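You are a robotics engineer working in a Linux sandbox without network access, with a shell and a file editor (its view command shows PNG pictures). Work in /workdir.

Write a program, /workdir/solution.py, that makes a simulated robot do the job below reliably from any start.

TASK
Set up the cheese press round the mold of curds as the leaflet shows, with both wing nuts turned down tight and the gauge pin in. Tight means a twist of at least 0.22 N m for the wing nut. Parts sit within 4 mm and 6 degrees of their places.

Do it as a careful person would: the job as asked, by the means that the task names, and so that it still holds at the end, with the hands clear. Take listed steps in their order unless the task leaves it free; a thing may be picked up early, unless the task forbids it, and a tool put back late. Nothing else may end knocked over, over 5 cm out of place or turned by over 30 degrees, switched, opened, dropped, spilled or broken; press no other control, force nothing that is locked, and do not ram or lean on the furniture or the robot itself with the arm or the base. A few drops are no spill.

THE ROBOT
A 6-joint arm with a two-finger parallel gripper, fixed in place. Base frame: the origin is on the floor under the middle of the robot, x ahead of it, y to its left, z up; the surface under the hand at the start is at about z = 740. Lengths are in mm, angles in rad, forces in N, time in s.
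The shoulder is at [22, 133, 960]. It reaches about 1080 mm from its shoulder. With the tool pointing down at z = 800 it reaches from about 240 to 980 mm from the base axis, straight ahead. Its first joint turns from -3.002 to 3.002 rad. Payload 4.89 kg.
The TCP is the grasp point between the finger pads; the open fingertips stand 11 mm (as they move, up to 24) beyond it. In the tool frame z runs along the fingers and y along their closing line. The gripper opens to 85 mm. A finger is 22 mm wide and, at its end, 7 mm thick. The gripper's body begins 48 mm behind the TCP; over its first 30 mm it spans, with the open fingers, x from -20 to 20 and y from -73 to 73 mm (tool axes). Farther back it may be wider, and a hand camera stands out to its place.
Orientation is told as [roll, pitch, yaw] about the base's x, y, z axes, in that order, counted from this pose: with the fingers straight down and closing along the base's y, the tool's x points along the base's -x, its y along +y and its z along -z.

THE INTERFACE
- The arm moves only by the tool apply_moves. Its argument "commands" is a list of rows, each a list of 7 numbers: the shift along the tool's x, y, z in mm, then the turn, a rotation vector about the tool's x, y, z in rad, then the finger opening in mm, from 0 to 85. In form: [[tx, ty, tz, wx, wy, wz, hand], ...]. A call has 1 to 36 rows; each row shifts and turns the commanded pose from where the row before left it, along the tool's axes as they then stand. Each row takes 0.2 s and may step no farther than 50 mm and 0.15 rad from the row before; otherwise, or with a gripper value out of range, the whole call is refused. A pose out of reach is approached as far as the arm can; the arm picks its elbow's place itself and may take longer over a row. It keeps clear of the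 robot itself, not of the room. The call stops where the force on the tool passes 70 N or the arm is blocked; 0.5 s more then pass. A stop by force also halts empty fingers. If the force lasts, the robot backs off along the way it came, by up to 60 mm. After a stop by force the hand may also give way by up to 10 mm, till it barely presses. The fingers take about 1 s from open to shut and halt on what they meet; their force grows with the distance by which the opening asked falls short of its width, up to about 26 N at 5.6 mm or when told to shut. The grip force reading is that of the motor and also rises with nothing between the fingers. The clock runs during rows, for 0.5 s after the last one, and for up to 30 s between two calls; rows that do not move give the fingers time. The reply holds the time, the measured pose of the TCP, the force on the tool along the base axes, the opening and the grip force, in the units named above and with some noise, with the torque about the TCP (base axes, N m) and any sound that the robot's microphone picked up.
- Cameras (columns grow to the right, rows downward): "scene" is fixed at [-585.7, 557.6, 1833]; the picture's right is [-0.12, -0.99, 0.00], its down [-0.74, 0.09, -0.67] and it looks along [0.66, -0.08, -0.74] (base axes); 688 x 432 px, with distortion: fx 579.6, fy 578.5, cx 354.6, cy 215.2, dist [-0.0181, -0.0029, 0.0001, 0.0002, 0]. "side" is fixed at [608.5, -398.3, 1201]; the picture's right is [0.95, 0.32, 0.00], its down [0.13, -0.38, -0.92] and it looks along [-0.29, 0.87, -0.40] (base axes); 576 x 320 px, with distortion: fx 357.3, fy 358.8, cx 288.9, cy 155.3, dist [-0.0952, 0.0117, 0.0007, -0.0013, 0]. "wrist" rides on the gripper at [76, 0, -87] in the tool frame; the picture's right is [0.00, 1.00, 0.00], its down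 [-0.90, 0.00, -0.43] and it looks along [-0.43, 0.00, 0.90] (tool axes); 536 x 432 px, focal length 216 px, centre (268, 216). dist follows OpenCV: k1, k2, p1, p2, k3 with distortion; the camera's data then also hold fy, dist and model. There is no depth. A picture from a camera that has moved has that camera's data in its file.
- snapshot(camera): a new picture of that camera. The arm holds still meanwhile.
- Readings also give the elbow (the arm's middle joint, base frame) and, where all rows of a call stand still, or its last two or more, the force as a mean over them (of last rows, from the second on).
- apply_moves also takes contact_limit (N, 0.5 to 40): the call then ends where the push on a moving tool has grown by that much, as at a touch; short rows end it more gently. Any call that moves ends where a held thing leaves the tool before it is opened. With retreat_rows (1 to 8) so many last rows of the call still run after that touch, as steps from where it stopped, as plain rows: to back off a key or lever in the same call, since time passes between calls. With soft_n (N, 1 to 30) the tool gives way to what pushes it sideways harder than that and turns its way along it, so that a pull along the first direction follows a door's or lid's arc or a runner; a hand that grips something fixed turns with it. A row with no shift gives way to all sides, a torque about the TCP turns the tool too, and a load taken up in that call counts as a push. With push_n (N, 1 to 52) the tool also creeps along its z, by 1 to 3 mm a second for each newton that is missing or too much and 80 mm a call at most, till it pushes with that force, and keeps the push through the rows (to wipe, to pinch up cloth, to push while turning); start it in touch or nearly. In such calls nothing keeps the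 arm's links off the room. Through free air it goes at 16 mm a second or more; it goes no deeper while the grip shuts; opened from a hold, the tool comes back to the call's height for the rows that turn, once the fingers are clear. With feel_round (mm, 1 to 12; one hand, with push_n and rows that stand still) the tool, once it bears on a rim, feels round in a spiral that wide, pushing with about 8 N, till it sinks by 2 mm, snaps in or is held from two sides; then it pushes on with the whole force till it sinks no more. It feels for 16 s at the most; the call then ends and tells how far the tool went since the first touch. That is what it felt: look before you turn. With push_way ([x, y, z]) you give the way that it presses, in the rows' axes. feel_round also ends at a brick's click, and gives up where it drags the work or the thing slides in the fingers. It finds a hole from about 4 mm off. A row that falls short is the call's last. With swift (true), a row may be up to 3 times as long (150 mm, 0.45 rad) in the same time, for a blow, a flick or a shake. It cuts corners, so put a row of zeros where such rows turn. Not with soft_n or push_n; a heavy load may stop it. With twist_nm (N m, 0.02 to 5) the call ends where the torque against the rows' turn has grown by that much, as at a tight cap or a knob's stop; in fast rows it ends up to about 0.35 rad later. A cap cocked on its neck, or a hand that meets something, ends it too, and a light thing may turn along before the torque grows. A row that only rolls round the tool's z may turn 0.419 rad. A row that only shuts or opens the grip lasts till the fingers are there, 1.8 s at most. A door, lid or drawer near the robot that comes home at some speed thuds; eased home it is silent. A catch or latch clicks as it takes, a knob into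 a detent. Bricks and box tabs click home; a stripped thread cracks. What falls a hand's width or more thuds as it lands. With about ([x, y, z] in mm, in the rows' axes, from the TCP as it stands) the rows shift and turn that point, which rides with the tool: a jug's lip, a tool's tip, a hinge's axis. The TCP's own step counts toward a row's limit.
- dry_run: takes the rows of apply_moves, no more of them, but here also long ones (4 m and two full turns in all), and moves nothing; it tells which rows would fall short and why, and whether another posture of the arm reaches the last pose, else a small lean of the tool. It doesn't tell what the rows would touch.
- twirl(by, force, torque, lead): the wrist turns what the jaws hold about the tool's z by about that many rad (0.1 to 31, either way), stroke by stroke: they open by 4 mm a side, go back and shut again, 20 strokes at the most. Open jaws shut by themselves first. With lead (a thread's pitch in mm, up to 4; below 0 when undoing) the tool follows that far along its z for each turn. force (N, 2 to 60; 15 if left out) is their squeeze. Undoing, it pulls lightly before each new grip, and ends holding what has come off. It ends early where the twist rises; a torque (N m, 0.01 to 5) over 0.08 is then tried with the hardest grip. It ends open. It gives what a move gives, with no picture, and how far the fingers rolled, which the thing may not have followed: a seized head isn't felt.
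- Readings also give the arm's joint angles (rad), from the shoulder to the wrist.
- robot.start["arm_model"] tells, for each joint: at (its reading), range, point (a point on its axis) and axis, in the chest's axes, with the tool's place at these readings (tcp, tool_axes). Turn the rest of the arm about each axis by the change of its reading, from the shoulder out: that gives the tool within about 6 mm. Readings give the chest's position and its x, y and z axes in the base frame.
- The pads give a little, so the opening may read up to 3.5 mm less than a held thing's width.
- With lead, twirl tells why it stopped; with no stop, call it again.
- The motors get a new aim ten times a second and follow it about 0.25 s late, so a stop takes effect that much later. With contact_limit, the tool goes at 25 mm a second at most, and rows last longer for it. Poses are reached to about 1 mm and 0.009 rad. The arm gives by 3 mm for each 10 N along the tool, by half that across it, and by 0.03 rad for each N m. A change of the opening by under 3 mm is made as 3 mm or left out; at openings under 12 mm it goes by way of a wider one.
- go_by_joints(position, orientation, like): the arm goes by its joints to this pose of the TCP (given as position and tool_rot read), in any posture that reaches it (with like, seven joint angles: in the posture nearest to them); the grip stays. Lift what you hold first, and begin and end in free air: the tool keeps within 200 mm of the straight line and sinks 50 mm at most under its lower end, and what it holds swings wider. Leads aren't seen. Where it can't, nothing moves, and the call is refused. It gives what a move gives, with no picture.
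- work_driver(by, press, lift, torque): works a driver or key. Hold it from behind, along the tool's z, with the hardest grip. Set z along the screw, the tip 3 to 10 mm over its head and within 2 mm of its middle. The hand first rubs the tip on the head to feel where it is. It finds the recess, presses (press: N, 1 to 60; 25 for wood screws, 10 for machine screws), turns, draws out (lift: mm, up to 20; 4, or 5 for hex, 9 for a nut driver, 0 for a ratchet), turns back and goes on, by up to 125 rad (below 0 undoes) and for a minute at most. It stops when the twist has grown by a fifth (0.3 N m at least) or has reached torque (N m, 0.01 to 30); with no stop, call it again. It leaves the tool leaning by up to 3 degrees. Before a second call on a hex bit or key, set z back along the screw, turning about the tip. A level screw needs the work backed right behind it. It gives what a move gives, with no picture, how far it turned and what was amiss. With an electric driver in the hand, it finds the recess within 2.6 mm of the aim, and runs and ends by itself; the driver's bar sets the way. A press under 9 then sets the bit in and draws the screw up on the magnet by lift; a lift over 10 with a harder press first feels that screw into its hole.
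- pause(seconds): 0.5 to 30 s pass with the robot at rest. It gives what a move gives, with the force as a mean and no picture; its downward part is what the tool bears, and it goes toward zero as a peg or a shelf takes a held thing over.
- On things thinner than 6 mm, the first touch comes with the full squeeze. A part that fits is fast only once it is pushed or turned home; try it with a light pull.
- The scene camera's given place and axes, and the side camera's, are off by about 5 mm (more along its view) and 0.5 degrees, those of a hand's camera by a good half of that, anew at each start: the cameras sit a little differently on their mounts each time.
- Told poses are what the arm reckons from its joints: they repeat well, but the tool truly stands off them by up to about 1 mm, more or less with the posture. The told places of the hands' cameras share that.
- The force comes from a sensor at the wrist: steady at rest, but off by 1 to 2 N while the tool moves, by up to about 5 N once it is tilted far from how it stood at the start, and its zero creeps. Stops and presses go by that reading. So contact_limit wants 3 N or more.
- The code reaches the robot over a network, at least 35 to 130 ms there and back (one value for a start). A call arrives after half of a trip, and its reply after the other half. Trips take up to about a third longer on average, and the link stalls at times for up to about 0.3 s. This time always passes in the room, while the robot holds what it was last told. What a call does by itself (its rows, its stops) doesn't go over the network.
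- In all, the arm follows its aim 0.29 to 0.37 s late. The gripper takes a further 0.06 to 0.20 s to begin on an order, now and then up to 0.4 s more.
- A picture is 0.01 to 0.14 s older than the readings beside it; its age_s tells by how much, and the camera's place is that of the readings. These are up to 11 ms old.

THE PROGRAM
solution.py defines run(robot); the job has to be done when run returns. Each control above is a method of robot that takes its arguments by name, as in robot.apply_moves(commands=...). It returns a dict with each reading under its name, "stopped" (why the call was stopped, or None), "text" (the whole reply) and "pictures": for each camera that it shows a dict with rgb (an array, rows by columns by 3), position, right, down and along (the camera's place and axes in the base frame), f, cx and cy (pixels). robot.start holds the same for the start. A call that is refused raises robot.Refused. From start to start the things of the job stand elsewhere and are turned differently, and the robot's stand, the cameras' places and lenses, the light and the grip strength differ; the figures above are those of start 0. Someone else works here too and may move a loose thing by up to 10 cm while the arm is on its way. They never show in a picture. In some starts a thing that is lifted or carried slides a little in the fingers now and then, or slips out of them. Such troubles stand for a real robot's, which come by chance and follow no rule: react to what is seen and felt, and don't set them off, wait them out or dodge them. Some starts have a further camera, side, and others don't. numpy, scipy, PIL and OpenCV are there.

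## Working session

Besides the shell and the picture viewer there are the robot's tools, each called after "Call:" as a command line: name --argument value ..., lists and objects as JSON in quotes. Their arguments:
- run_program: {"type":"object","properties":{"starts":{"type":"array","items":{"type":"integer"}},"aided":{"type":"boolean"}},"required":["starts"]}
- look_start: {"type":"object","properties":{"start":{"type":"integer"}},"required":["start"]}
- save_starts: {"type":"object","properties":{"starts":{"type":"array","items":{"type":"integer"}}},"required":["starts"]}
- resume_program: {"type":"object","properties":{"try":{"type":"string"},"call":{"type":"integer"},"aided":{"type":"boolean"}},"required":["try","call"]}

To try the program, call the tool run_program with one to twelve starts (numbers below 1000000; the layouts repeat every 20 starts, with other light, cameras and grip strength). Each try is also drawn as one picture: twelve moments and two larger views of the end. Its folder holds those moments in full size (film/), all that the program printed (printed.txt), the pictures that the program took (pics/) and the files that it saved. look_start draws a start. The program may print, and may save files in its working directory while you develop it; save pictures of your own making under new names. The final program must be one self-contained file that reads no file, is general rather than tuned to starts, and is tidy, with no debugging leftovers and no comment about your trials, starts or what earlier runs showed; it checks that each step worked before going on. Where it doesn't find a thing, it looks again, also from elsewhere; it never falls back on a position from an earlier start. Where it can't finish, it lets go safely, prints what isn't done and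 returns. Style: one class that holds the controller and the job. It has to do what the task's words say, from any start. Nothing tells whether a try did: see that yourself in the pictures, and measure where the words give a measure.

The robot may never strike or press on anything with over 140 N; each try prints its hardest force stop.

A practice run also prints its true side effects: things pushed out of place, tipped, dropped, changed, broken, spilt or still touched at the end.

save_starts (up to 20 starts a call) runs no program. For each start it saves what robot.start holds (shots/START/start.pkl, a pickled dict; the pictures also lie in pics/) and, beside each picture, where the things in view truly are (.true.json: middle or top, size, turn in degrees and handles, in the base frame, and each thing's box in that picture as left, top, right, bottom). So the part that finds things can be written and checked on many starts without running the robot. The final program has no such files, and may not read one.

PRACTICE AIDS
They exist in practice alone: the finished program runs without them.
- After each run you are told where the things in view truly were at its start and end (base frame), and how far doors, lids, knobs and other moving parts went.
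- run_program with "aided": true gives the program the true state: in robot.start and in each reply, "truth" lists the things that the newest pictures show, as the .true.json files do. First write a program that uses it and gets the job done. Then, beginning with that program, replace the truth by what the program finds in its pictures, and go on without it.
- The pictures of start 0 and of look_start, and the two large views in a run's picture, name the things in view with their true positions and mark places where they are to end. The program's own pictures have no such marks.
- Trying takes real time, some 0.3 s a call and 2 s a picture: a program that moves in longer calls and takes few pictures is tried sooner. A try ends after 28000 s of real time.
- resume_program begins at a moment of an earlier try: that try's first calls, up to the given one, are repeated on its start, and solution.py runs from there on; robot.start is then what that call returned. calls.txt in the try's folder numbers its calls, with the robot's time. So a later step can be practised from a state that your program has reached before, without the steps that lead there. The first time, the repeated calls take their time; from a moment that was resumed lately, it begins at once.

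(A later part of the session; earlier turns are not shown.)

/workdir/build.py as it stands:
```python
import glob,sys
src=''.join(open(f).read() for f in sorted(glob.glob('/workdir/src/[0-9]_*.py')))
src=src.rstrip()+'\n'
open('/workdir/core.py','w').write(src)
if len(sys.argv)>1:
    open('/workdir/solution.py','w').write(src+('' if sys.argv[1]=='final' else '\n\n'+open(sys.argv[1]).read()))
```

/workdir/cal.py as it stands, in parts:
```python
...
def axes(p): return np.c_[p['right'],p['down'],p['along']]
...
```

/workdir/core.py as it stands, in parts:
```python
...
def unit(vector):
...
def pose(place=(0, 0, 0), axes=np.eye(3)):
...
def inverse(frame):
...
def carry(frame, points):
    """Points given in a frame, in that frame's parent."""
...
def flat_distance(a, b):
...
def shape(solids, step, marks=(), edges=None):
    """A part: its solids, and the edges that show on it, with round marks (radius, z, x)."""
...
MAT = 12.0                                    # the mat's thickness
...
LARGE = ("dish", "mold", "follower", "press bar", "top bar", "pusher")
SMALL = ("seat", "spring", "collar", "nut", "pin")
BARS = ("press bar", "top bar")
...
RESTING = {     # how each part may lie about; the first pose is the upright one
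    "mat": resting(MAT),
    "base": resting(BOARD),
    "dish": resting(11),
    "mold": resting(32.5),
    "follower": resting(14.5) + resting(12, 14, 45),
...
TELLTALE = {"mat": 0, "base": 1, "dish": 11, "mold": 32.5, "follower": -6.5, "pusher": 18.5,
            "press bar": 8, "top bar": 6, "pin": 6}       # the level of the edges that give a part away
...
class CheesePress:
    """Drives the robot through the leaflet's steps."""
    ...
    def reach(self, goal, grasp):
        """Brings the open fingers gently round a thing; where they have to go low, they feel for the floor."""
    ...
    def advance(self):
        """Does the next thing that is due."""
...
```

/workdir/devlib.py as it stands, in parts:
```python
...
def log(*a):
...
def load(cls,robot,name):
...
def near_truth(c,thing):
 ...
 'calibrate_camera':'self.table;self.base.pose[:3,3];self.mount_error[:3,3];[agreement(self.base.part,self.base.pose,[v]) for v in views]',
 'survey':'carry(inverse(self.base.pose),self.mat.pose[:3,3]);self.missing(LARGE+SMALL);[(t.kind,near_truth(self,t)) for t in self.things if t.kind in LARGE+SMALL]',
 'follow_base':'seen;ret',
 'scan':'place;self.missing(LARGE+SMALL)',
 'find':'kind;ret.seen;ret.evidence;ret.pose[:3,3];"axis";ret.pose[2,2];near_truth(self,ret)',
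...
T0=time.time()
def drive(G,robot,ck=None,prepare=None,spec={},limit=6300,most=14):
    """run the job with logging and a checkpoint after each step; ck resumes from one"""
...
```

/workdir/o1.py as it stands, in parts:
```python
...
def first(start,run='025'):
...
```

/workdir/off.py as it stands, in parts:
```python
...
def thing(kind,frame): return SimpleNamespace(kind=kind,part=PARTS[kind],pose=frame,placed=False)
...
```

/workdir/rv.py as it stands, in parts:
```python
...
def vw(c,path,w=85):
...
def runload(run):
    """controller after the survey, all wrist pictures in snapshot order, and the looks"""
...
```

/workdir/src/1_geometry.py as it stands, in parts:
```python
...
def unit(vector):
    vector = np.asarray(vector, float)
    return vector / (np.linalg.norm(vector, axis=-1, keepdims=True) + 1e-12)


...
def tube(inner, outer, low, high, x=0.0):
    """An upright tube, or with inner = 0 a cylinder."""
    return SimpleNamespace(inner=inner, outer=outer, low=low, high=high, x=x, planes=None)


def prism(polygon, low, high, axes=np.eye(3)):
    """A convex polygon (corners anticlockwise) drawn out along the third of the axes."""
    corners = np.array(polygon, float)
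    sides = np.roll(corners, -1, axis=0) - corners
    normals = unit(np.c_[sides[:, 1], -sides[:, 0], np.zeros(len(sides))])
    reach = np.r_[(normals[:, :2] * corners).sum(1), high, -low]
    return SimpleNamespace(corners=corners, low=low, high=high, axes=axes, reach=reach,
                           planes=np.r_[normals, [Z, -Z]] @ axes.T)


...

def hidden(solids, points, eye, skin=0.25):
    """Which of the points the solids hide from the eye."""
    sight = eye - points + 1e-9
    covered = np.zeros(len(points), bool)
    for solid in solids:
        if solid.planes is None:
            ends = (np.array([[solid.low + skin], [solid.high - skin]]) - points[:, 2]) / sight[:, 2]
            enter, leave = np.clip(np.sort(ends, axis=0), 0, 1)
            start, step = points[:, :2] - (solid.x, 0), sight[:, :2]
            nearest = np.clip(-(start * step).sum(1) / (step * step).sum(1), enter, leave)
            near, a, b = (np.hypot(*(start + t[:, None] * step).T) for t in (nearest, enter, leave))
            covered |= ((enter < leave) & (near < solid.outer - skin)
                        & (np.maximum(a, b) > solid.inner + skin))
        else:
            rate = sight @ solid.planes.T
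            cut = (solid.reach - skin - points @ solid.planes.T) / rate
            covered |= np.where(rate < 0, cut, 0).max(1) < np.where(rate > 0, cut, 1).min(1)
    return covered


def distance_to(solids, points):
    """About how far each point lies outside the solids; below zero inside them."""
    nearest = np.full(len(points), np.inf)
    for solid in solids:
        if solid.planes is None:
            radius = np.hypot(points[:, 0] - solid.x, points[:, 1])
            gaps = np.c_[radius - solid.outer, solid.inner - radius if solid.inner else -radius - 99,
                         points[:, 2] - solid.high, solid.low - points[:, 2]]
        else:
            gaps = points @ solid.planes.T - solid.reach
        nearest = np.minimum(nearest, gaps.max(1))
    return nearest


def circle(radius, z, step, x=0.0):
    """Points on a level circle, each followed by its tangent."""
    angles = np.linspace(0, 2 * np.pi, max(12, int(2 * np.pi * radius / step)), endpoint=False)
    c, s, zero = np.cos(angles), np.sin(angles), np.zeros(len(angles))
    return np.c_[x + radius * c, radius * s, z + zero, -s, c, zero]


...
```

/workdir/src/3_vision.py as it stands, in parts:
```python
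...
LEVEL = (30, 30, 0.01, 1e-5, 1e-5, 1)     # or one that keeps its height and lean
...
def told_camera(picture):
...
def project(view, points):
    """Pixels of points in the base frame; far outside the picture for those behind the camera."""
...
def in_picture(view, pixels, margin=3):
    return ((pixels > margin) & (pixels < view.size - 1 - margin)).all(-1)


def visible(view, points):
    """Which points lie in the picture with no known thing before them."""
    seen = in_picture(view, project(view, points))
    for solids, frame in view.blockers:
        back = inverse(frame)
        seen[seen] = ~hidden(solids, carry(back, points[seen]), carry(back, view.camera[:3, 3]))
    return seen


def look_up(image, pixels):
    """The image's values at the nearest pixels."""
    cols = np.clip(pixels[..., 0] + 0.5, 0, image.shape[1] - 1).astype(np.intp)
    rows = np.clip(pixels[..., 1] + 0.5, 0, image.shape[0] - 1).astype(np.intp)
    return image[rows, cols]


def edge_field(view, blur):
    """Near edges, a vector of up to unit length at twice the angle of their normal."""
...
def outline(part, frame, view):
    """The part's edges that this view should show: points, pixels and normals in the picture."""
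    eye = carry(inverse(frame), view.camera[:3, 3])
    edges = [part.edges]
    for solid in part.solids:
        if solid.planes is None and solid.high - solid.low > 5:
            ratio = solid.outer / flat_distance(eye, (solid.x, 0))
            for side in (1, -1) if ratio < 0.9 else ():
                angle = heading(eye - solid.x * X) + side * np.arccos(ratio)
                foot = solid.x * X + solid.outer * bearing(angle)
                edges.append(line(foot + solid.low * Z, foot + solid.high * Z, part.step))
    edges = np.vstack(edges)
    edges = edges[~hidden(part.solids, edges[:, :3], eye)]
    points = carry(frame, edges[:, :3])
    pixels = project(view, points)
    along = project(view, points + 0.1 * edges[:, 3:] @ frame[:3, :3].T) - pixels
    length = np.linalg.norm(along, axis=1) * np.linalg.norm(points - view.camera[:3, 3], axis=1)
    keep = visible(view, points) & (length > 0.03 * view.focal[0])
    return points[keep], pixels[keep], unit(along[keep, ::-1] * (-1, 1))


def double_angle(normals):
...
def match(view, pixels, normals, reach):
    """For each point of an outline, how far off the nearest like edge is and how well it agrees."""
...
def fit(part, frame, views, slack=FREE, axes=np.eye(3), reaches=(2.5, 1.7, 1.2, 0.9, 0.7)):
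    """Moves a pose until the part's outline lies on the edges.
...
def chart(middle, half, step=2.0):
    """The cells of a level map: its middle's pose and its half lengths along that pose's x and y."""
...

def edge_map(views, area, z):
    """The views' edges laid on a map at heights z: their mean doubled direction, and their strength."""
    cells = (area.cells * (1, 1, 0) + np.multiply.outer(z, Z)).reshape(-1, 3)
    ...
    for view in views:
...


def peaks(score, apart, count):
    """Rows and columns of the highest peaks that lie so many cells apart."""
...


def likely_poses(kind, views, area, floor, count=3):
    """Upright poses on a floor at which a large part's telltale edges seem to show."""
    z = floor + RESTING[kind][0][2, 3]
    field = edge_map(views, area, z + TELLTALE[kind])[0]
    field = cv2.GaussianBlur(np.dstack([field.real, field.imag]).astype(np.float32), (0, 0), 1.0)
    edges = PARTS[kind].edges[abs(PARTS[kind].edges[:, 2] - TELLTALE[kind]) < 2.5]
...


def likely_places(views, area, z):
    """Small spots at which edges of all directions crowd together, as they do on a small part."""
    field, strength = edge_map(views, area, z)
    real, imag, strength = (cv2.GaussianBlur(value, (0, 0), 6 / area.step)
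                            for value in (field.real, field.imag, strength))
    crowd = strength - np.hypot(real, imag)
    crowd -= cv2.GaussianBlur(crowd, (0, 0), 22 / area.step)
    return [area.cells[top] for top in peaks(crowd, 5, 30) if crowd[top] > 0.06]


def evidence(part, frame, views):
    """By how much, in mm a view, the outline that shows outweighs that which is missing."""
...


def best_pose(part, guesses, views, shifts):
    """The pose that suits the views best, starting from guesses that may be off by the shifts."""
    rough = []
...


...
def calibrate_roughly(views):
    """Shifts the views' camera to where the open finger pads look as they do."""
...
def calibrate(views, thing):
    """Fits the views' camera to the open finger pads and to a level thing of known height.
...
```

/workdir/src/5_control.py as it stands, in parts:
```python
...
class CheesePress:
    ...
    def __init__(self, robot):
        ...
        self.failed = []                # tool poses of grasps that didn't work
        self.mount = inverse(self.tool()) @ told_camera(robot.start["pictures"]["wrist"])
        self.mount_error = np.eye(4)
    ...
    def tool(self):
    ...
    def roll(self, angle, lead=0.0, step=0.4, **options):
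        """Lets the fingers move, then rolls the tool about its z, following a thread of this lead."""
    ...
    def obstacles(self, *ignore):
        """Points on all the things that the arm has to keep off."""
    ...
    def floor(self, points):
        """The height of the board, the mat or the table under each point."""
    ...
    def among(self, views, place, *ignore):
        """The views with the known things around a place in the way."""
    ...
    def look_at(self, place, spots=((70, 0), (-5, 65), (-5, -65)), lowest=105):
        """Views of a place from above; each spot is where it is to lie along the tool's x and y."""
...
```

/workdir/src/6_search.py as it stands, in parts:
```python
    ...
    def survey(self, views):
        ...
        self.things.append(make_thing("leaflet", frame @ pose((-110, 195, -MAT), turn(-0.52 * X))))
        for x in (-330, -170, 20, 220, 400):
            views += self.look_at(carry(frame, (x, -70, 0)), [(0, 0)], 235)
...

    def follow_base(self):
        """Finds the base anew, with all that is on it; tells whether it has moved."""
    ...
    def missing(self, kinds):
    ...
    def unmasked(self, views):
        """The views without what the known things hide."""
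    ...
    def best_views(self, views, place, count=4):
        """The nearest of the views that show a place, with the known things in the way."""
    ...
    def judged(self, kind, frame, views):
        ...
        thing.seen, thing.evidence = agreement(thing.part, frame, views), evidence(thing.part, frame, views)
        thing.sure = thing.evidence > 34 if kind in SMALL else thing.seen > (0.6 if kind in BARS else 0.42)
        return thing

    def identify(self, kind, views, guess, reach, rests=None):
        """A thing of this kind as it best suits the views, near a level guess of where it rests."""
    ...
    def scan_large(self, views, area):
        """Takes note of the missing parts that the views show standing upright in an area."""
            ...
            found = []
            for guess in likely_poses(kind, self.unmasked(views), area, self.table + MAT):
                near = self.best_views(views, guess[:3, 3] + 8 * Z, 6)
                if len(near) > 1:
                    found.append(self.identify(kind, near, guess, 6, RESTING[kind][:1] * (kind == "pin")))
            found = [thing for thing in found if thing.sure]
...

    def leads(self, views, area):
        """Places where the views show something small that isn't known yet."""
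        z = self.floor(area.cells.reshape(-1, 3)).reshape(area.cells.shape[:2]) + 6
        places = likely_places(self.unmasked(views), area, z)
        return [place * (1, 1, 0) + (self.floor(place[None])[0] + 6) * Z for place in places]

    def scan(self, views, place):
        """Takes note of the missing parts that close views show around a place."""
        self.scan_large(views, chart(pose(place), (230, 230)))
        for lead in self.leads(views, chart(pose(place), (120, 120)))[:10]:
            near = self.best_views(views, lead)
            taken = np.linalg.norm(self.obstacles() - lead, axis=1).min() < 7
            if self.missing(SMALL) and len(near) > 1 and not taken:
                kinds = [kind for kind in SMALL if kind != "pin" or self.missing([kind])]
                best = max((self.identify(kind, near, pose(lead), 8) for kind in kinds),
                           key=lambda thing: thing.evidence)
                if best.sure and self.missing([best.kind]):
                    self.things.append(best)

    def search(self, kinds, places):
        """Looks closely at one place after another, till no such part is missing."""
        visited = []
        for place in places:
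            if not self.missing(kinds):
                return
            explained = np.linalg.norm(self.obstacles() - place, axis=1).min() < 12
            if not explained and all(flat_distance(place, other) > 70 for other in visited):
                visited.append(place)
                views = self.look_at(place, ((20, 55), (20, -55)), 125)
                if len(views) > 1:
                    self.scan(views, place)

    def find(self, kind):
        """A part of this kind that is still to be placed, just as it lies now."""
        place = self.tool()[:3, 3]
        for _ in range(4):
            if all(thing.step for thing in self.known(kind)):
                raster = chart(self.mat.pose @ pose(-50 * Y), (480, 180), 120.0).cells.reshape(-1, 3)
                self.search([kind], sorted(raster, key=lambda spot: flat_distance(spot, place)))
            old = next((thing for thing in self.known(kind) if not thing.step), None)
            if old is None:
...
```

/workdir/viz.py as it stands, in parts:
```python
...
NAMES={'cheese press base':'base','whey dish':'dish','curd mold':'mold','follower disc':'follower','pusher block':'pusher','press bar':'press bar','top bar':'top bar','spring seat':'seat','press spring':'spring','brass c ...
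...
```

View /workdir/pics/m.png

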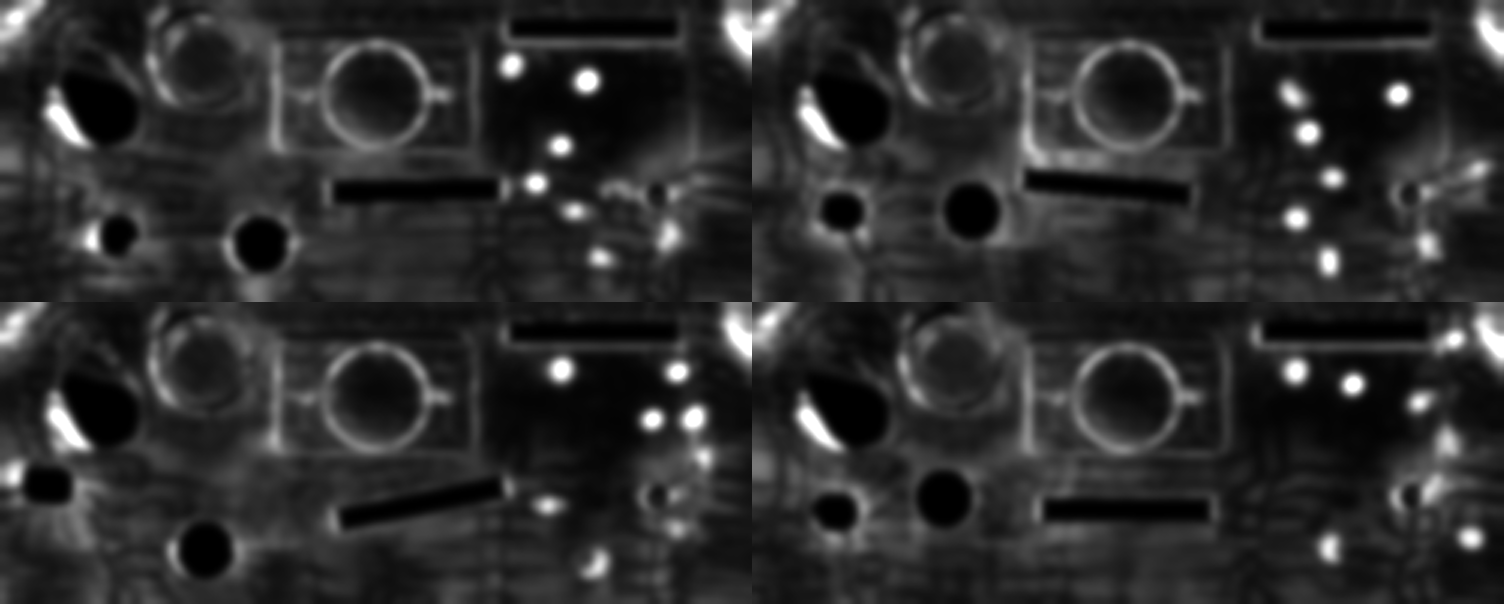

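```bash
cd /workdir && python3 - <<'E'
p='src/3_vision.py'; s=open(p).read()
old=s[s.index("def edge_map("):s.index("def peaks(")]
new='''def mapped(views, area, z, measure):
    """The mean of what measure(view, cells) tells of a map's cells at heights z; near views count more."""
    cells = area.cells * (1, 1, 0) + np.multiply.outer(z, Z)
    total, count = 0.0, 0.1
    for view in views:
        weight = (250 / np.linalg.norm(cells - view.camera[:3, 3], axis=2)) ** 2
        weight *= visible(view, cells.reshape(-1, 3)).reshape(weight.shape)
        total, count = total + weight * measure(view, cells), count + weight
    return total / count


def edge_directions(view, cells):
    """The edges at a map's cells, as complex numbers at twice the angle of their normals on the map."""
    pixels = project(view, cells)
    field = look_up(edge_field(view, 1.2), pixels) @ (1, 1j)
    normals = np.dstack([np.cos(np.angle(field) / 2), np.sin(np.angle(field) / 2)])
    dy, dx = ((rate * normals).sum(2) for rate in np.gradient(pixels, axis=(0, 1)))
    return abs(field) * np.exp(2j * np.arctan2(dy, dx))


def oddness(view, cells):
    """How far the colour at each of a map's cells differs from that on all four sides of it."""
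    colour = np.log(look_up(view.rgb, project(view, cells)) + 20)
    around = cv2.blur(colour, (4, 4))
    return np.min([np.linalg.norm(colour - np.roll(around, by, axis), axis=2)
                   for by in (10, -10) for axis in (0, 1)], axis=0).clip(0, 0.7)


'''
s=s.replace(old,new)
s=s.replace("    field = edge_map(views, area, z + TELLTALE[kind])[0]\n","    field = mapped(views, area, z + TELLTALE[kind], edge_directions)\n")
old=s[s.index("def likely_places("):s.index("def evidence(")]
new='''def likely_places(views, area, z):
    """Small spots that stand out from what is round them, the plainest first."""
    odd = mapped(views, area, z, oddness)
    odd = cv2.GaussianBlur(odd, (0, 0), 6 / area.step) - cv2.GaussianBlur(odd, (0, 0), 25 / area.step)
    return [area.cells[top] * (1, 1, 0) + z[top] * Z for top in peaks(odd, 4, 30) if odd[top] > 0.07]


'''
s=s.replace(old,new)
s=s.replace('''def best_pose(''','''def cross_evidence(part, frame, views):
    """The evidence apart from each view's main direction; a straight edge of something else gives none."""
    total = 0.0
    for view in views:
        _, pixels, normals = outline(part, frame, view)
        found, doubled = match(view, pixels, normals, 0.8)[1], double_angle(normals)
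        total += (found - 0.3)[doubled @ unit(found @ doubled) < 0.5].sum()
    return total * part.step / len(views)


def best_pose(''')
open(p,'w').write(s)

p='src/6_search.py'; s=open(p).read()
old=s[s.index("        for x in (-330, -170, 20, 220, 400):"):s.index("    def follow_base")]
new='''        views += self.overview()
        self.mat.pose = fit(self.mat.part, frame, self.among(views, frame[:3, 3]), LEVEL)
        self.search(LARGE + SMALL, views)

    def overview(self):
        """Views of the whole mat and the table round it, each time from other places."""
        self.vantages = self.vantages[1:] + self.vantages[:1]
        return [view for x in (-330, -170, 20, 220, 400)
                for view in self.look_at(carry(self.mat.pose, (x, -70, 0)), self.vantages[-1:], 235)]

'''
s=s.replace(old,new)
s=s.replace('''        thing.sure = thing.evidence > 34 if kind in SMALL else thing.seen > (0.6 if kind in BARS else 0.42)
''','''        if kind in SMALL:
            thing.sure = thing.evidence > 34 and cross_evidence(thing.part, frame, views) > 5
        else:
            thing.sure = thing.seen > (0.6 if kind in BARS else 0.42)
''')
old=s[s.index("    def leads("):s.index("    def find(")]
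new='''    def leads(self, views, area):
        """Places where the views show something small that isn't known, or not by the time it comes up."""
        z = self.floor(area.cells.reshape(-1, 3)).reshape(area.cells.shape[:2]) + 6
        for place in likely_places(self.unmasked(views), area, z):
            if np.linalg.norm(self.obstacles() - place, axis=1).min() > 9:
                yield place

    def scan(self, views, place):
        """Takes note of the missing parts that close views show around a place."""
        self.scan_large(views, chart(pose(place), (230, 230)))
        for lead in islice(self.leads(views, chart(pose(place, self.mat.pose[:3, :3]), (135, 135), 3.0)), 8):
            near = self.best_views(views, lead)
            if self.missing(SMALL) and len(near) > 1:
                kinds = [kind for kind in SMALL if kind != "pin" or self.missing([kind])]
                best = max((self.identify(kind, near, pose(lead), 8) for kind in kinds),
                           key=lambda thing: thing.evidence)
                self.things += [best] * bool(best.sure)

    def search(self, kinds, views):
        """Follows up an overview with close looks, till no part of these kinds is missing."""
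        area, visited = chart(self.mat.pose @ pose(-40 * Y), (540, 210), 3.0), []
        self.scan_large(views, area)
        for place in self.leads(views, area):
            if not self.missing(kinds):
                return
            if all(flat_distance(place, other) > 25 for other in visited):
                visited.append(place)
                close = self.look_at(place)
                if len(close) > 1:
                    self.scan(close, place)

'''
s=s.replace(old,new)
old=s[s.index("                raster = chart("):s.index("            old = next(")]
s=s.replace(old,"                self.search([kind], self.overview())\n")
s=s.replace("        place = self.tool()[:3, 3]\n        for _ in range(4):\n            if all(","        for _ in range(4):\n            if all(")
open(p,'w').write(s)
p='src/5_control.py'; s=open(p).read()
s=s.replace("""        self.mount = inverse(self.tool())""","""        self.vantages = [(0, 0), (70, 70), (70, -70)]
        self.mount = inverse(self.tool())""")
open(p,'w').write(s)
E
python3 build.py; cat > o7.py <<'E'
from rv import *
import sys,time
def truths(T): return [(NAMES[x['name']],np.array(x['centre']),x['tilt']) for x in T if x['name'] in NAMES]
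def recal(c,files):
    views=[vw(c,f) for f in files[1:5]]
    calibrate_roughly(views); calibrate(views,c.base); c.mount_error=inverse(told_camera(views[0].picture))@views[0].camera
    return views
if __name__=='__main__':
  for run in sys.argv[1:]:
    c,files,looks=runload(run); views=recal(c,files)
    c.things=[t for t in c.things if t.kind in('base','leaflet')]
    T=truths(json.load(open('shots/%d/all.json'%(int(run.split('start')[1])%20))))
    def near(p):
        d=[flat_distance(p,t[1]) for t in T]; i=np.argmin(d); return '%s%d'%(T[i][0][:3],T[i][2]) if d[i]<16 else '-'
    vs=[vw(c,files[i]) for l in looks if l['by'] in('survey','overview') for i in l['shots']][:5]
    area=chart(c.mat.pose@pose(-40*Y),(540,210),3.0)
    for V in (views+vs,vs):
        c.things=[t for t in c.things if t.kind in('base','leaflet')]
        t=time.time(); c.scan_large(V,area); t1=time.time()
        print(run,[(x.kind[:3],near(x.pose[:3,3]),round(float(x.seen),2)) for x in c.things[2:] if x.kind!='stand'],'%.1f'%(t1-t))
        print('    ',' '.join(near(p) for p in c.leads(V,area)),'%.1f'%(time.time()-t1))
E
(python3 o7.py 026_start29 026_start20 > /tmp/a.txt & python3 o7.py 026_start21 026_start27 > /tmp/b.txt; wait); cat /tmp/a.txt /tmp/b.txt
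```

```text
026_start29 [('dis', 'dis0', 0.61), ('mol', 'mol0', 0.78), ('fol', 'fol16', 0.69), ('pre', 'pre0', 0.83), ('top', 'top0', 0.85), ('pus', 'pus0', 0.81), ('pin', 'pin0', 0.68)] 21.7
     sea0 col0 col0 - sea0 - - - - spr0 spr0 nut90 - - - - - nut90 3.3
026_start29 [('dis', 'dis0', 0.6), ('mol', 'mol0', 0.83), ('fol', 'fol16', 0.66), ('pre', 'pre0', 0.88), ('top', 'top0', 0.84), ('pus', 'pus0', 0.73), ('pin', 'pin0', 0.62)] 10.4
     sea0 sea0 col0 col0 - - - - spr0 - spr0 nut90 - - - - - - 1.6
026_start20 [('dis', 'dis0', 0.63), ('mol', 'mol0', 0.73), ('fol', 'fol0', 0.71), ('pre', 'pre0', 0.82), ('top', 'top0', 0.88), ('pus', 'pus0', 0.8), ('pin', 'pin0', 0.63)] 22.5
     col0 sea0 sea0 spr90 - col0 - nut90 - nut82 - spr0 - - - - - - - 3.3
026_start20 [('dis', 'dis0', 0.62), ('mol', 'mol0', 0.78), ('fol', 'fol0', 0.67), ('pre', 'pre0', 0.84), ('top', 'top0', 0.88), ('pus', 'pus0', 0.69), ('pin', 'pin0', 0.66)] 11.1
     col0 sea0 - spr90 sea0 - nut90 - spr0 col0 - nut82 - - - - - - 1.5
026_start21 [('dis', 'dis0', 0.6), ('mol', 'mol0', 0.72), ('fol', 'fol14', 0.7), ('pre', 'pre0', 0.87), ('top', 'top0', 0.85), ('pin', 'pin0', 0.65)] 21.9
     col0 col0 sea52 sea0 - - - - spr0 nut90 nut89 - spr0 - - - 3.1
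026_start21 [('dis', 'dis0', 0.58), ('mol', 'mol0', 0.77), ('fol', 'fol14', 0.7), ('pre', 'pre0', 0.87), ('top', 'top0', 0.84), ('pus', 'pus24', 0.74), ('pin', 'pin0', 0.64)] 11.4
     col0 sea0 sea52 col0 - - - - spr0 nut90 nut89 - - - spr0 - - - - 1.3
026_start27 [('dis', 'dis0', 0.61), ('mol', 'mol0', 0.72), ('fol', 'fol0', 0.69), ('pre', 'pre0', 0.82), ('top', 'top0', 0.85), ('pus', 'pus0', 0.75), ('pin', 'pin0', 0.66)] 21.7
     col0 - sea0 col0 sea0 spr0 nut89 - - - - - nut139 - spr0 - - - - 3.4
026_start27 [('dis', 'dis0', 0.6), ('mol', 'mol0', 0.77), ('fol', 'fol0', 0.67), ('pre', 'pre0', 0.85), ('top', 'top0', 0.86), ('pus', 'pus0', 0.67), ('pin', 'pin0', 0.63)] 11.5
     col0 - sea0 spr0 col0 - sea0 nut89 - - - spr0 nut139 - - - 1.5
```

```bash
cd /workdir && cat > o8.py <<'E'
from o7 import *
import cProfile,pstats
run='026_start21'
c,files,looks=runload(run); views=recal(c,files)
vs=[vw(c,files[i]) for l in looks if l['by'] in('survey','overview') for i in l['shots']][:5]
area=chart(c.mat.pose@pose(-40*Y),(540,210),3.0)
c.things=[t for t in c.things if t.kind in('base','leaflet')]
cProfile.run('c.scan_large(vs,area)','/tmp/prof')
pstats.Stats('/tmp/prof').sort_stats('cumtime').print_stats(16)
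E
python3 o8.py | cut -c1-140 | tail -24
```

```text
         868853 function calls (868669 primitive calls) in 5.952 seconds

   Ordered by: cumulative time
   List reduced from 232 to 16 due to restriction <16>

   ncalls  tottime  percall  cumtime  percall filename:lineno(function)
        1    0.000    0.000    5.952    5.952 {built-in method builtins.exec}
        1    0.000    0.000    5.952    5.952 <string>:1(<module>)
        1    0.001    0.001    5.952    5.952 /workdir/core.py:1076(scan_large)
        7    0.008    0.001    3.940    0.563 /workdir/core.py:574(likely_poses)
     1111    0.150    0.000    3.771    0.003 /workdir/core.py:413(visible)
     5682    1.054    0.000    3.538    0.001 /workdir/core.py:113(hidden)
        7    0.021    0.003    3.272    0.467 /workdir/core.py:540(mapped)
       21    0.001    0.000    1.966    0.094 /workdir/core.py:1059(identify)
    53138    1.826    0.000    1.826    0.000 {method 'reduce' of 'numpy.ufunc' objects}
       21    0.001    0.000    1.386    0.066 /workdir/core.py:617(best_pose)
       36    0.018    0.001    1.300    0.036 /workdir/core.py:494(fit)
      971    0.063    0.000    1.230    0.001 /workdir/core.py:437(outline)
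    12371    0.006    0.000    0.692    0.000 {method 'max' of 'numpy.ndarray' objects}
    12239    0.006    0.000    0.688    0.000 {method 'min' of 'numpy.ndarray' objects}
```

```bash
cd /workdir && python3 - <<'E'
p='src/1_geometry.py'; s=open(p).read()
s=s.replace("""    return SimpleNamespace(inner=inner, outer=outer, low=low, high=high, x=x, planes=None)
""","""    return SimpleNamespace(inner=inner, outer=outer, low=low, high=high, x=x, planes=None,
                           middle=np.array([x, 0, (low + high) / 2]), radius=np.hypot(outer, (high - low) / 2))
""")
s=s.replace("""    return SimpleNamespace(corners=corners, low=low, high=high, axes=axes, reach=reach,
                           planes=np.r_[normals, [Z, -Z]] @ axes.T)
""","""    return SimpleNamespace(corners=corners, low=low, high=high, axes=axes, reach=reach[:, None],
                           planes=np.r_[normals, [Z, -Z]] @ axes.T, middle=axes @ (*corners.mean(0), (low + high) / 2),
                           radius=np.hypot(np.linalg.norm(corners - corners.mean(0), axis=1).max(), (high - low) / 2))
""")
old=s[s.index("def hidden("):s.index("def circle(")]
new='''def pierced(solid, points, sight, skin=0.25):
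    """Which of the lines from the points along their sights pass through a solid; both are 3 x n."""
    if solid.planes is not None:
        rate = solid.planes @ sight
        cut = (solid.reach - skin - solid.planes @ points) / rate
        return np.where(rate < 0, cut, 0).max(0) < np.where(rate > 0, cut, 1).min(0)
    ends = ((np.array([[solid.low + skin], [solid.high - skin]]) - points[2]) / sight[2]).clip(0, 1)
    enter, leave, start, step = ends.min(0), ends.max(0), points[:2] - solid.middle[:2, None], sight[:2]
    nearest = (-(start * step).sum(0) / (step * step).sum(0)).clip(enter, leave)
    near, a, b = (np.hypot(*(start + t * step)) for t in (nearest, enter, leave))
    return (enter < leave) & (near < solid.outer - skin) & (np.maximum(a, b) > solid.inner + skin)


def hidden(solids, points, eye):
    """Which of the points the solids hide from the eye."""
    rays, covered = unit(points - eye), np.zeros(len(points), bool)
    for solid in solids:
        way = solid.middle - eye
        room = way @ way - solid.radius ** 2
        near = np.flatnonzero(~covered & (rays @ way > (np.sqrt(room) if room > 0 else -np.inf)))
        if len(near):
            ends = points[near].T.copy()
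            covered[near] = pierced(solid, ends, eye[:, None] - ends + 1e-9)
    return covered


def distance_to(solids, points):
    """About how far each point lies outside the solids; below zero inside them."""
    nearest = np.full(len(points), np.inf)
    for solid in solids:
        if solid.planes is None:
            radius = np.hypot(points[:, 0] - solid.x, points[:, 1])
            gaps = [radius - solid.outer, solid.inner - radius if solid.inner else -radius - 99,
                    points[:, 2] - solid.high, solid.low - points[:, 2]]
        else:
            gaps = solid.planes @ points.T - solid.reach
        nearest = np.minimum(nearest, np.max(gaps, axis=0))
    return nearest


'''
s=s.replace(old,new)
s=s.replace("return vector / (np.linalg.norm(vector, axis=-1, keepdims=True) + 1e-12)","return vector / (np.sqrt(np.einsum(\"...i,...i\", vector, vector))[..., None] + 1e-12)")
open(p,'w').write(s)
p='src/3_vision.py'; s=open(p).read()
s=s.replace("""    return ((pixels > margin) & (pixels < view.size - 1 - margin)).all(-1)
""","""    inside = (pixels > margin) & (pixels < view.size - 1 - margin)
    return inside[..., 0] & inside[..., 1]
""")
old=s[s.index("def visible("):s.index("def look_up(")]
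new='''def visible(view, points):
    """Which points lie in the picture with no known thing before them."""
    seen = in_picture(view, project(view, points))
    seen[seen] = ~hidden(view.blockers, points[seen], view.camera[:3, 3])
    return seen


'''
s=s.replace(old,new)
s=s.replace("hidden(part.solids, edges[:, :3], eye)]","hidden([(part.solids, np.eye(4))], edges[:, :3], eye)]")
open(p,'w').write(s)
p='src/1_geometry.py'; s=open(p).read()
old=s[s.index("def hidden("):s.index("def distance_to(")]
new='''def hidden(blockers, points, eye):
    """Which of the points are hidden from the eye by blockers, each of them (solids, pose)."""
    rays, covered = unit(points - eye), np.zeros(len(points), bool)
    for solids, frame in blockers:
        own_eye = (eye - frame[:3, 3]) @ frame[:3, :3]
        for solid in solids:
            way = frame[:3, :3] @ (solid.middle - own_eye)
            room = way @ way - solid.radius ** 2
            near = np.flatnonzero(~covered & (rays @ way > (np.sqrt(room) if room > 0 else -np.inf)))
            if len(near):
                ends = frame[:3, :3].T @ (points[near] - frame[:3, 3]).T
                covered[near] = pierced(solid, ends, own_eye[:, None] - ends + 1e-9)
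    return covered


'''
s=s.replace(old,new)
open(p,'w').write(s)
E
grep -n "hidden(" src/*.py; python3 build.py; python3 o8.py | cut -c1-140 | tail -20;  python3 o7.py 026_start21
```

```text
src/1_geometry.py:128:def hidden(blockers, points, eye):
src/3_vision.py:69:    seen[seen] = ~hidden(view.blockers, points[seen], view.camera[:3, 3])
src/3_vision.py:100:    edges = edges[~hidden([(part.solids, np.eye(4))], edges[:, :3], eye)]

   ncalls  tottime  percall  cumtime  percall filename:lineno(function)
        1    0.000    0.000    2.528    2.528 {built-in method builtins.exec}
        1    0.000    0.000    2.528    2.528 <string>:1(<module>)
        1    0.000    0.000    2.528    2.528 /workdir/core.py:1085(scan_large)
       21    0.001    0.000    1.331    0.063 /workdir/core.py:1068(identify)
        7    0.007    0.001    1.169    0.167 /workdir/core.py:583(likely_poses)
       21    0.000    0.000    0.940    0.045 /workdir/core.py:626(best_pose)
       36    0.016    0.000    0.928    0.026 /workdir/core.py:503(fit)
      971    0.060    0.000    0.656    0.001 /workdir/core.py:446(outline)
      138    0.003    0.000    0.590    0.004 {built-in method builtins.sum}
      393    0.000    0.000    0.587    0.001 /workdir/core.py:596(<genexpr>)
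      262    0.586    0.002    0.586    0.002 {filter2D}
     2082    0.249    0.000    0.564    0.000 /workdir/core.py:128(hidden)
        7    0.018    0.003    0.533    0.076 /workdir/core.py:549(mapped)
     1111    0.021    0.000    0.520    0.000 /workdir/core.py:424(visible)
     1130    0.034    0.000    0.446    0.000 /workdir/core.py:489(equations)
     1343    0.215    0.000    0.311    0.000 /workdir/core.py:471(match)


026_start21 [('dis', 'dis0', 0.6), ('mol', 'mol0', 0.72), ('fol', 'fol14', 0.7), ('pre', 'pre0', 0.87), ('top', 'top0', 0.85), ('pin', 'pin0', 0.65)] 3.6
     col0 col0 sea52 sea0 - - - - spr0 nut90 nut89 - spr0 - - - 0.2
026_start21 [('dis', 'dis0', 0.58), ('mol', 'mol0', 0.77), ('fol', 'fol14', 0.7), ('pre', 'pre0', 0.87), ('top', 'top0', 0.84), ('pus', 'pus24', 0.74), ('pin', 'pin0', 0.64)] 2.2
     col0 sea0 sea52 col0 - - - - spr0 nut90 nut89 - - - spr0 - - - - 0.1
```

```bash
cd /workdir && cat > o8.py <<'E'
from o7 import *
run='026_start21'
c,files,looks=runload(run); views=recal(c,files)
vs=[vw(c,files[i]) for l in looks if l['by'] in('survey','overview') for i in l['shots']][:5]
area=chart(c.mat.pose@pose(-40*Y),(540,210),3.0)
c.things=[t for t in c.things if t.kind in('base','leaflet')]
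c.scan_large(views+vs,area)
for V in (views+vs,vs):
  for g in likely_poses('pusher',c.unmasked(V),area,c.table+MAT,6):
    near=c.best_views(V,g[:3,3]+8*Z,6)
    if len(near)>1:
        t=c.identify('pusher',near,g,6); print(g[:3,3],len(near),t.pose[:3,3],t.pose[:3,2],round(t.seen,2),round(t.evidence))
        t=c.identify('pusher',near,g,14); print('     ',t.pose[:3,3],t.pose[:3,2],round(t.seen,2),round(t.evidence))
  print()
E
python3 o8.py
```

```text
[258.49 752.67 771.72] 6 [260.31 754.03 767.79] [-0.15 -0.01  0.99] 0.19 -21
      [248.54 742.69 772.09] [ 0.18 -0.34  0.92] 0.2 -22
[379.38 602.03 771.72] 6 [377.51 601.18 785.6 ] [ 0.34 -0.31  0.89] 0.26 -9
      [371.78 597.66 787.75] [ 0.33 -0.26  0.91] 0.23 -17
[247.88 716.61 771.72] 6 [246.14 723.72 772.43] [ 0.31 -0.32  0.9 ] 0.24 -12
      [244.86 729.37 771.28] [ 0.26 -0.42  0.87] 0.24 -12
[ 10.3  776.05 771.72] 4 [  5.14 784.89 767.23] [-0.28  0.28  0.92] 0.73 143
      [  5.16 784.86 767.26] [-0.28  0.28  0.92] 0.73 143
[105.8  964.83 771.72] 4 [110.46 964.12 749.01] [0.38 0.15 0.91] 0.24 -15
      [109.32 987.   754.23] [-0.32 -0.09  0.94] 0.27 -8
[392.09 521.42 771.72] 6 [395.43 518.82 793.1 ] [-0.23 -0.03  0.97] 0.13 -36
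      [395.43 518.82 793.1 ] [-0.23 -0.03  0.97] 0.13 -36

[233.03 731.46 771.72] 3 [242.6  737.31 773.89] [-0.32 -0.29  0.9 ] 0.22 -17
      [244.86 731.63 773.83] [-0.46  0.2   0.87] 0.21 -22
[  6.06 780.29 771.72] 2 [  5.04 784.58 767.27] [-0.28  0.28  0.92] 0.74 152
      [  5.04 784.58 767.27] [-0.28  0.28  0.92] 0.74 152
[105.78 892.7  771.72] 2 [ 96.57 894.55 767.27] [0.47 0.   0.88] 0.24 -11
      [ 99.34 900.7  758.07] [ 0.45 -0.11  0.88] 0.19 -21
[389.97 519.3  771.72] 5 [391.97 525.32 788.5 ] [-0.23  0.38  0.89] 0.16 -31
      [375.84 524.93 791.51] [-0.51  0.08  0.86] 0.21 -17
[256.37 754.79 771.72] 3 [251.77 767.51 761.72] [ 0.34 -0.44  0.83] 0.18 -29
      [249.3  743.18 766.75] [ 0.37 -0.36  0.86] 0.17 -35
[383.62 602.03 771.72] 4 [387.41 605.77 789.17] [ 0.28 -0.2   0.94] 0.17 -28
      [388.06 605.84 788.9 ] [ 0.3  -0.21  0.93] 0.16 -30
```

```bash
cd /workdir && python3 - <<'E'
p='src/6_search.py'; s=open(p).read()
s=s.replace("area, self.table + MAT):\n                near = self.best_views(views, guess[:3, 3] + 8 * Z, 6)","area, self.table + MAT, 6):\n                near = self.best_views(views, guess[:3, 3] + 8 * Z)")
s=s.replace("self.identify(kind, near, guess, 6, RESTING[kind][:1] * (kind == \"pin\"))","self.identify(kind, near, guess, 10, RESTING[kind][:1] * (kind == \"pin\"))")
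open(p,'w').write(s)
p='devlib.py'; s=open(p).read()
s=s.replace("[(t.kind,near_truth(self,t)) for t in self.things if t.kind in LARGE+SMALL]","[(t.kind,near_truth(self,t),\"ev%.0f\"%t.evidence,\"t%.0f\"%np.degrees(np.arccos(t.pose[2,2]))) for t in self.things if t.kind in LARGE+SMALL]")
s=s.replace(" 'scan':'place;self.missing(LARGE+SMALL)',"," 'scan':'carry(inverse(self.base.pose),place)[:2].round();self.missing(LARGE+SMALL)',")
open(p,'w').write(s)
E
cat > t8.py <<'E'
import sys; sys.path.insert(0,"/workdir")
import devlib
def run(robot):
    def work(c):
        c.advance()
        for x in c.robot.truth:
            kind=devlib.NAMES.get(x['name'])
            if kind in SMALL and x['tilt']>5 and (kind!='nut' or abs(x['tilt']-90)>6):
                c.look_at(np.array(x['centre'],float))
        devlib.log('clock',c.reading['clock'])
    CheesePress.work=work
    devlib.drive(globals(),robot,limit=900)
E
python3 build.py t8.py; cat > sv.sh <<'E'
#!/bin/bash
for d in runs/$1_start*; do echo == $d; grep -v '^  #' $d/log.txt | sed 's/) (\([a-z ]*\) err/)\n      (\1 err/g' | cut -c1-150 | awk '/err\[/{ if (match($0,/err\[[^]]*\]/)) { e=substr($0,RSTART+4,RLENGTH-5); n=split(e,a," "); bad=0; for(i=1;i<=2;i++) if (a[i]>2||a[i]<-2) bad=1; if ($0!~/pin/ && (a[3]>2||a[3]<-2)) bad=1; if (!bad && $0~/ T0 .* t0\)/) next } } {print}'; done
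E
chmod +x sv.sh
```

```text
(no output)
```

Call:
run_program --starts '[26,28,37,38]' --aided true

```text
start 26: the program ran to its end; ended at 310 s after 111 calls; force stops 0; side effects: none; picture: runs/027_start26/film.png
truly, at the start (base frame, mm): cheese press base middle [431.0, 530.0, 853.0], turned -45.0 degrees; whey dish middle [301.0, 725.0, 763.0], turned -45.0 degrees; curd mold middle [159.0, 767.0, 784.0], turned -45.0 degrees; follower disc middle [155.0, 562.0, 766.0], turned 155.0 degrees; pusher block middle [66.0, 637.0, 771.0], turned -40.0 degrees; press bar middle [308.0, 442.0, 760.0], turned -49.0 degrees; top bar middle [697.0, 385.0, 758.0], turned -45.0 degrees; spring seat middle [580.0, 272.0, 756.0], turned 5.0 degrees; press spring middle [673.0, 141.0, 749.0], turned 44.0 degrees; brass collar middle [476.0, 165.0, 744.0], turned 173.0 degrees; spring seat middle [749.0, 234.0, 744.0], turned -63.0 degrees; press spring middle [649.0, 297.0, 768.0], turned -19.0 degrees; brass collar middle [423.0, 255.0, 751.0], turned -15.0 degrees; gauge pin middle [601.0, 170.0, 792.0], turned -45.0 degrees; wing nut middle [640.0, 221.0, 760.0], turned -127.0 degrees; wing nut middle [601.0, 113.0, 760.0], turned -58.0 degrees
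truly, at the end (base frame, mm): cheese press base middle [431.0, 530.0, 853.0], turned -45.0 degrees; whey dish middle [301.0, 725.0, 763.0], turned -45.0 degrees; curd mold middle [159.0, 767.0, 784.0], turned -45.0 degrees; follower disc middle [155.0, 562.0, 766.0], turned 155.0 degrees; pusher block middle [66.0, 637.0, 771.0], turned -40.0 degrees; press bar middle [308.0, 442.0, 760.0], turned -49.0 degrees; top bar middle [697.0, 385.0, 758.0], turned -45.0 degrees; spring seat middle [580.0, 272.0, 756.0], turned 5.0 degrees; press spring middle [673.0, 141.0, 749.0], turned 44.0 degrees; brass collar middle [476.0, 165.0, 744.0], turned 173.0 degrees; spring seat middle [749.0, 234.0, 744.0], turned -63.0 degrees; press spring middle [649.0, 297.0, 768.0], turned -19.0 degrees; brass collar middle [423.0, 255.0, 751.0], turned -15.0 degrees; gauge pin middle [601.0, 170.0, 792.0], turned -45.0 degrees; wing nut middle [642.0, 223.0, 760.0], turned -127.0 degrees; wing nut middle [600.0, 114.0, 761.0], turned -58.0 degrees
real 984 s, cpu 98 s, setbacks []

start 28: the program ran to its end; ended at 180 s after 77 calls; force stops 0; side effects: none; picture: runs/027_start28/film.png
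truly, at the start (base frame, mm): cheese press base middle [467.0, 707.0, 853.0], turned -45.0 degrees; whey dish middle [336.0, 902.0, 763.0], turned -45.0 degrees; curd mold middle [194.0, 944.0, 784.0], turned -45.0 degrees; follower disc middle [223.0, 795.0, 766.0], turned -45.0 degrees; pusher block middle [78.0, 805.0, 768.0], turned -148.0 degrees; press bar middle [328.0, 636.0, 760.0], turned -61.0 degrees; top bar middle [728.0, 593.0, 758.0], turned 142.0 degrees; spring seat middle [709.0, 520.0, 756.0], turned 103.0 degrees; press spring middle [530.0, 431.0, 768.0], turned -178.0 degrees; brass collar middle [734.0, 423.0, 756.0], turned -150.0 degrees; spring seat middle [627.0, 271.0, 752.0], turned -3.0 degrees; press spring middle [559.0, 304.0, 749.0], turned -44.0 degrees; brass collar middle [764.0, 479.0, 756.0], turned -162.0 degrees; gauge pin middle [636.0, 346.0, 792.0], turned -45.0 degrees; wing nut middle [496.0, 488.0, 760.0], turned 71.0 degrees; wing nut middle [711.0, 362.0, 760.0], turned -135.0 degrees
truly, at the end (base frame, mm): cheese press base middle [467.0, 707.0, 853.0], turned -45.0 degrees; whey dish middle [336.0, 902.0, 763.0], turned -45.0 degrees; curd mold middle [194.0, 944.0, 784.0], turned -45.0 degrees; follower disc middle [223.0, 795.0, 766.0], turned -45.0 degrees; pusher block middle [78.0, 805.0, 768.0], turned -148.0 degrees; press bar middle [328.0, 636.0, 760.0], turned -61.0 degrees; top bar middle [728.0, 593.0, 758.0], turned 142.0 degrees; spring seat middle [709.0, 520.0, 756.0], turned 103.0 degrees; press spring middle [530.0, 431.0, 768.0], turned -178.0 degrees; brass collar middle [734.0, 423.0, 756.0], turned -150.0 degrees; spring seat middle [627.0, 271.0, 752.0], turned -3.0 degrees; press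 spring middle [559.0, 304.0, 749.0], turned -44.0 degrees; brass collar middle [764.0, 479.0, 756.0], turned -162.0 degrees; gauge pin middle [636.0, 346.0, 792.0], turned -45.0 degrees; wing nut middle [496.0, 488.0, 760.0], turned 71.0 degrees; wing nut middle [711.0, 362.0, 760.0], turned -135.0 degrees
real 511 s, cpu 53 s, setbacks []

start 37: the program ran to its end; ended at 168 s after 77 calls; force stops 0; side effects: none; picture: runs/027_start37/film.png
truly, at the start (base frame, mm): cheese press base middle [414.0, 583.0, 853.0], turned -46.0 degrees; whey dish middle [265.0, 760.0, 763.0], turned -45.0 degrees; curd mold middle [154.0, 871.0, 784.0], turned -129.0 degrees; follower disc middle [160.0, 624.0, 766.0], turned 145.0 degrees; pusher block middle [-28.0, 690.0, 766.0], turned -92.0 degrees; press bar middle [327.0, 425.0, 760.0], turned 134.0 degrees; top bar middle [661.0, 421.0, 758.0], turned -45.0 degrees; spring seat middle [525.0, 235.0, 756.0], turned 105.0 degrees; press spring middle [409.0, 241.0, 749.0], turned 134.0 degrees; brass collar middle [638.0, 262.0, 756.0], turned 170.0 degrees; spring seat middle [396.0, 277.0, 753.0], turned -43.0 degrees; press spring middle [559.0, 416.0, 768.0], turned 138.0 degrees; brass collar middle [438.0, 332.0, 756.0], turned -171.0 degrees; gauge pin middle [566.0, 205.0, 792.0], turned -45.0 degrees; wing nut middle [714.0, 273.0, 750.0], turned 69.0 degrees; wing nut middle [456.0, 216.0, 750.0], turned 118.0 degrees
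truly, at the end (base frame, mm): cheese press base middle [414.0, 583.0, 853.0], turned -46.0 degrees; whey dish middle [265.0, 760.0, 763.0], turned -45.0 degrees; curd mold middle [154.0, 871.0, 784.0], turned -129.0 degrees; follower disc middle [160.0, 624.0, 766.0], turned 145.0 degrees; pusher block middle [-28.0, 690.0, 766.0], turned -92.0 degrees; press bar middle [327.0, 425.0, 760.0], turned 134.0 degrees; top bar middle [661.0, 421.0, 758.0], turned -45.0 degrees; spring seat middle [525.0, 235.0, 756.0], turned 105.0 degrees; press spring middle [409.0, 241.0, 749.0], turned 134.0 degrees; brass collar middle [638.0, 262.0, 756.0], turned 170.0 degrees; spring seat middle [396.0, 277.0, 753.0], turned -43.0 degrees; press spring middle [559.0, 416.0, 768.0], turned 138.0 degrees; brass collar middle [438.0, 332.0, 756.0], turned -171.0 degrees; gauge pin middle [566.0, 205.0, 792.0], turned -45.0 degrees; wing nut middle [714.0, 273.0, 750.0], turned 69.0 degrees; wing nut middle [456.0, 216.0, 750.0], turned 118.0 degrees
<string>:1: RuntimeWarning: invalid value encountered in arccos
real 553 s, cpu 45 s, setbacks []

start 38: the program ran to its end; ended at 141 s after 63 calls; force stops 0; side effects: none; picture: runs/027_start38/film.png
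truly, at the start (base frame, mm): cheese press base middle [361.0, 601.0, 853.0], turned -45.0 degrees; whey dish middle [230.0, 795.0, 763.0], turned -45.0 degrees; curd mold middle [88.0, 838.0, 784.0], turned -45.0 degrees; follower disc middle [117.0, 689.0, 766.0], turned -45.0 degrees; pusher block middle [-32.0, 783.0, 771.0], turned -25.0 degrees; press bar middle [255.0, 495.0, 760.0], turned -45.0 degrees; top bar middle [626.0, 456.0, 758.0], turned -45.0 degrees; spring seat middle [474.0, 337.0, 756.0], turned 152.0 degrees; press spring middle [566.0, 409.0, 768.0], turned -69.0 degrees; brass collar middle [519.0, 158.0, 751.0], turned 0.0 degrees; spring seat middle [381.0, 297.0, 752.0], turned 10.0 degrees; press spring middle [639.0, 286.0, 768.0], turned 18.0 degrees; brass collar middle [511.0, 268.0, 756.0], turned 40.0 degrees; gauge pin middle [530.0, 240.0, 792.0], turned -45.0 degrees; wing nut middle [439.0, 254.0, 760.0], turned 9.0 degrees; wing nut middle [557.0, 190.0, 750.0], turned -65.0 degrees
truly, at the end (base frame, mm): cheese press base middle [361.0, 601.0, 853.0], turned -45.0 degrees; whey dish middle [230.0, 795.0, 763.0], turned -45.0 degrees; curd mold middle [88.0, 838.0, 784.0], turned -45.0 degrees; follower disc middle [117.0, 689.0, 766.0], turned -45.0 degrees; pusher block middle [-32.0, 783.0, 771.0], turned -25.0 degrees; press bar middle [255.0, 495.0, 760.0], turned -45.0 degrees; top bar middle [626.0, 456.0, 758.0], turned -45.0 degrees; spring seat middle [474.0, 337.0, 756.0], turned 152.0 degrees; press spring middle [566.0, 409.0, 768.0], turned -69.0 degrees; brass collar middle [519.0, 158.0, 751.0], turned 0.0 degrees; spring seat middle [381.0, 297.0, 752.0], turned 10.0 degrees; press spring middle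 [639.0, 286.0, 768.0], turned 18.0 degrees; brass collar middle [511.0, 268.0, 756.0], turned 40.0 degrees; gauge pin middle [530.0, 240.0, 792.0], turned -45.0 degrees; wing nut middle [441.0, 255.0, 760.0], turned 9.0 degrees; wing nut middle [557.0, 190.0, 750.0], turned -65.0 degrees
real 418 s, cpu 45 s, setbacks []
```

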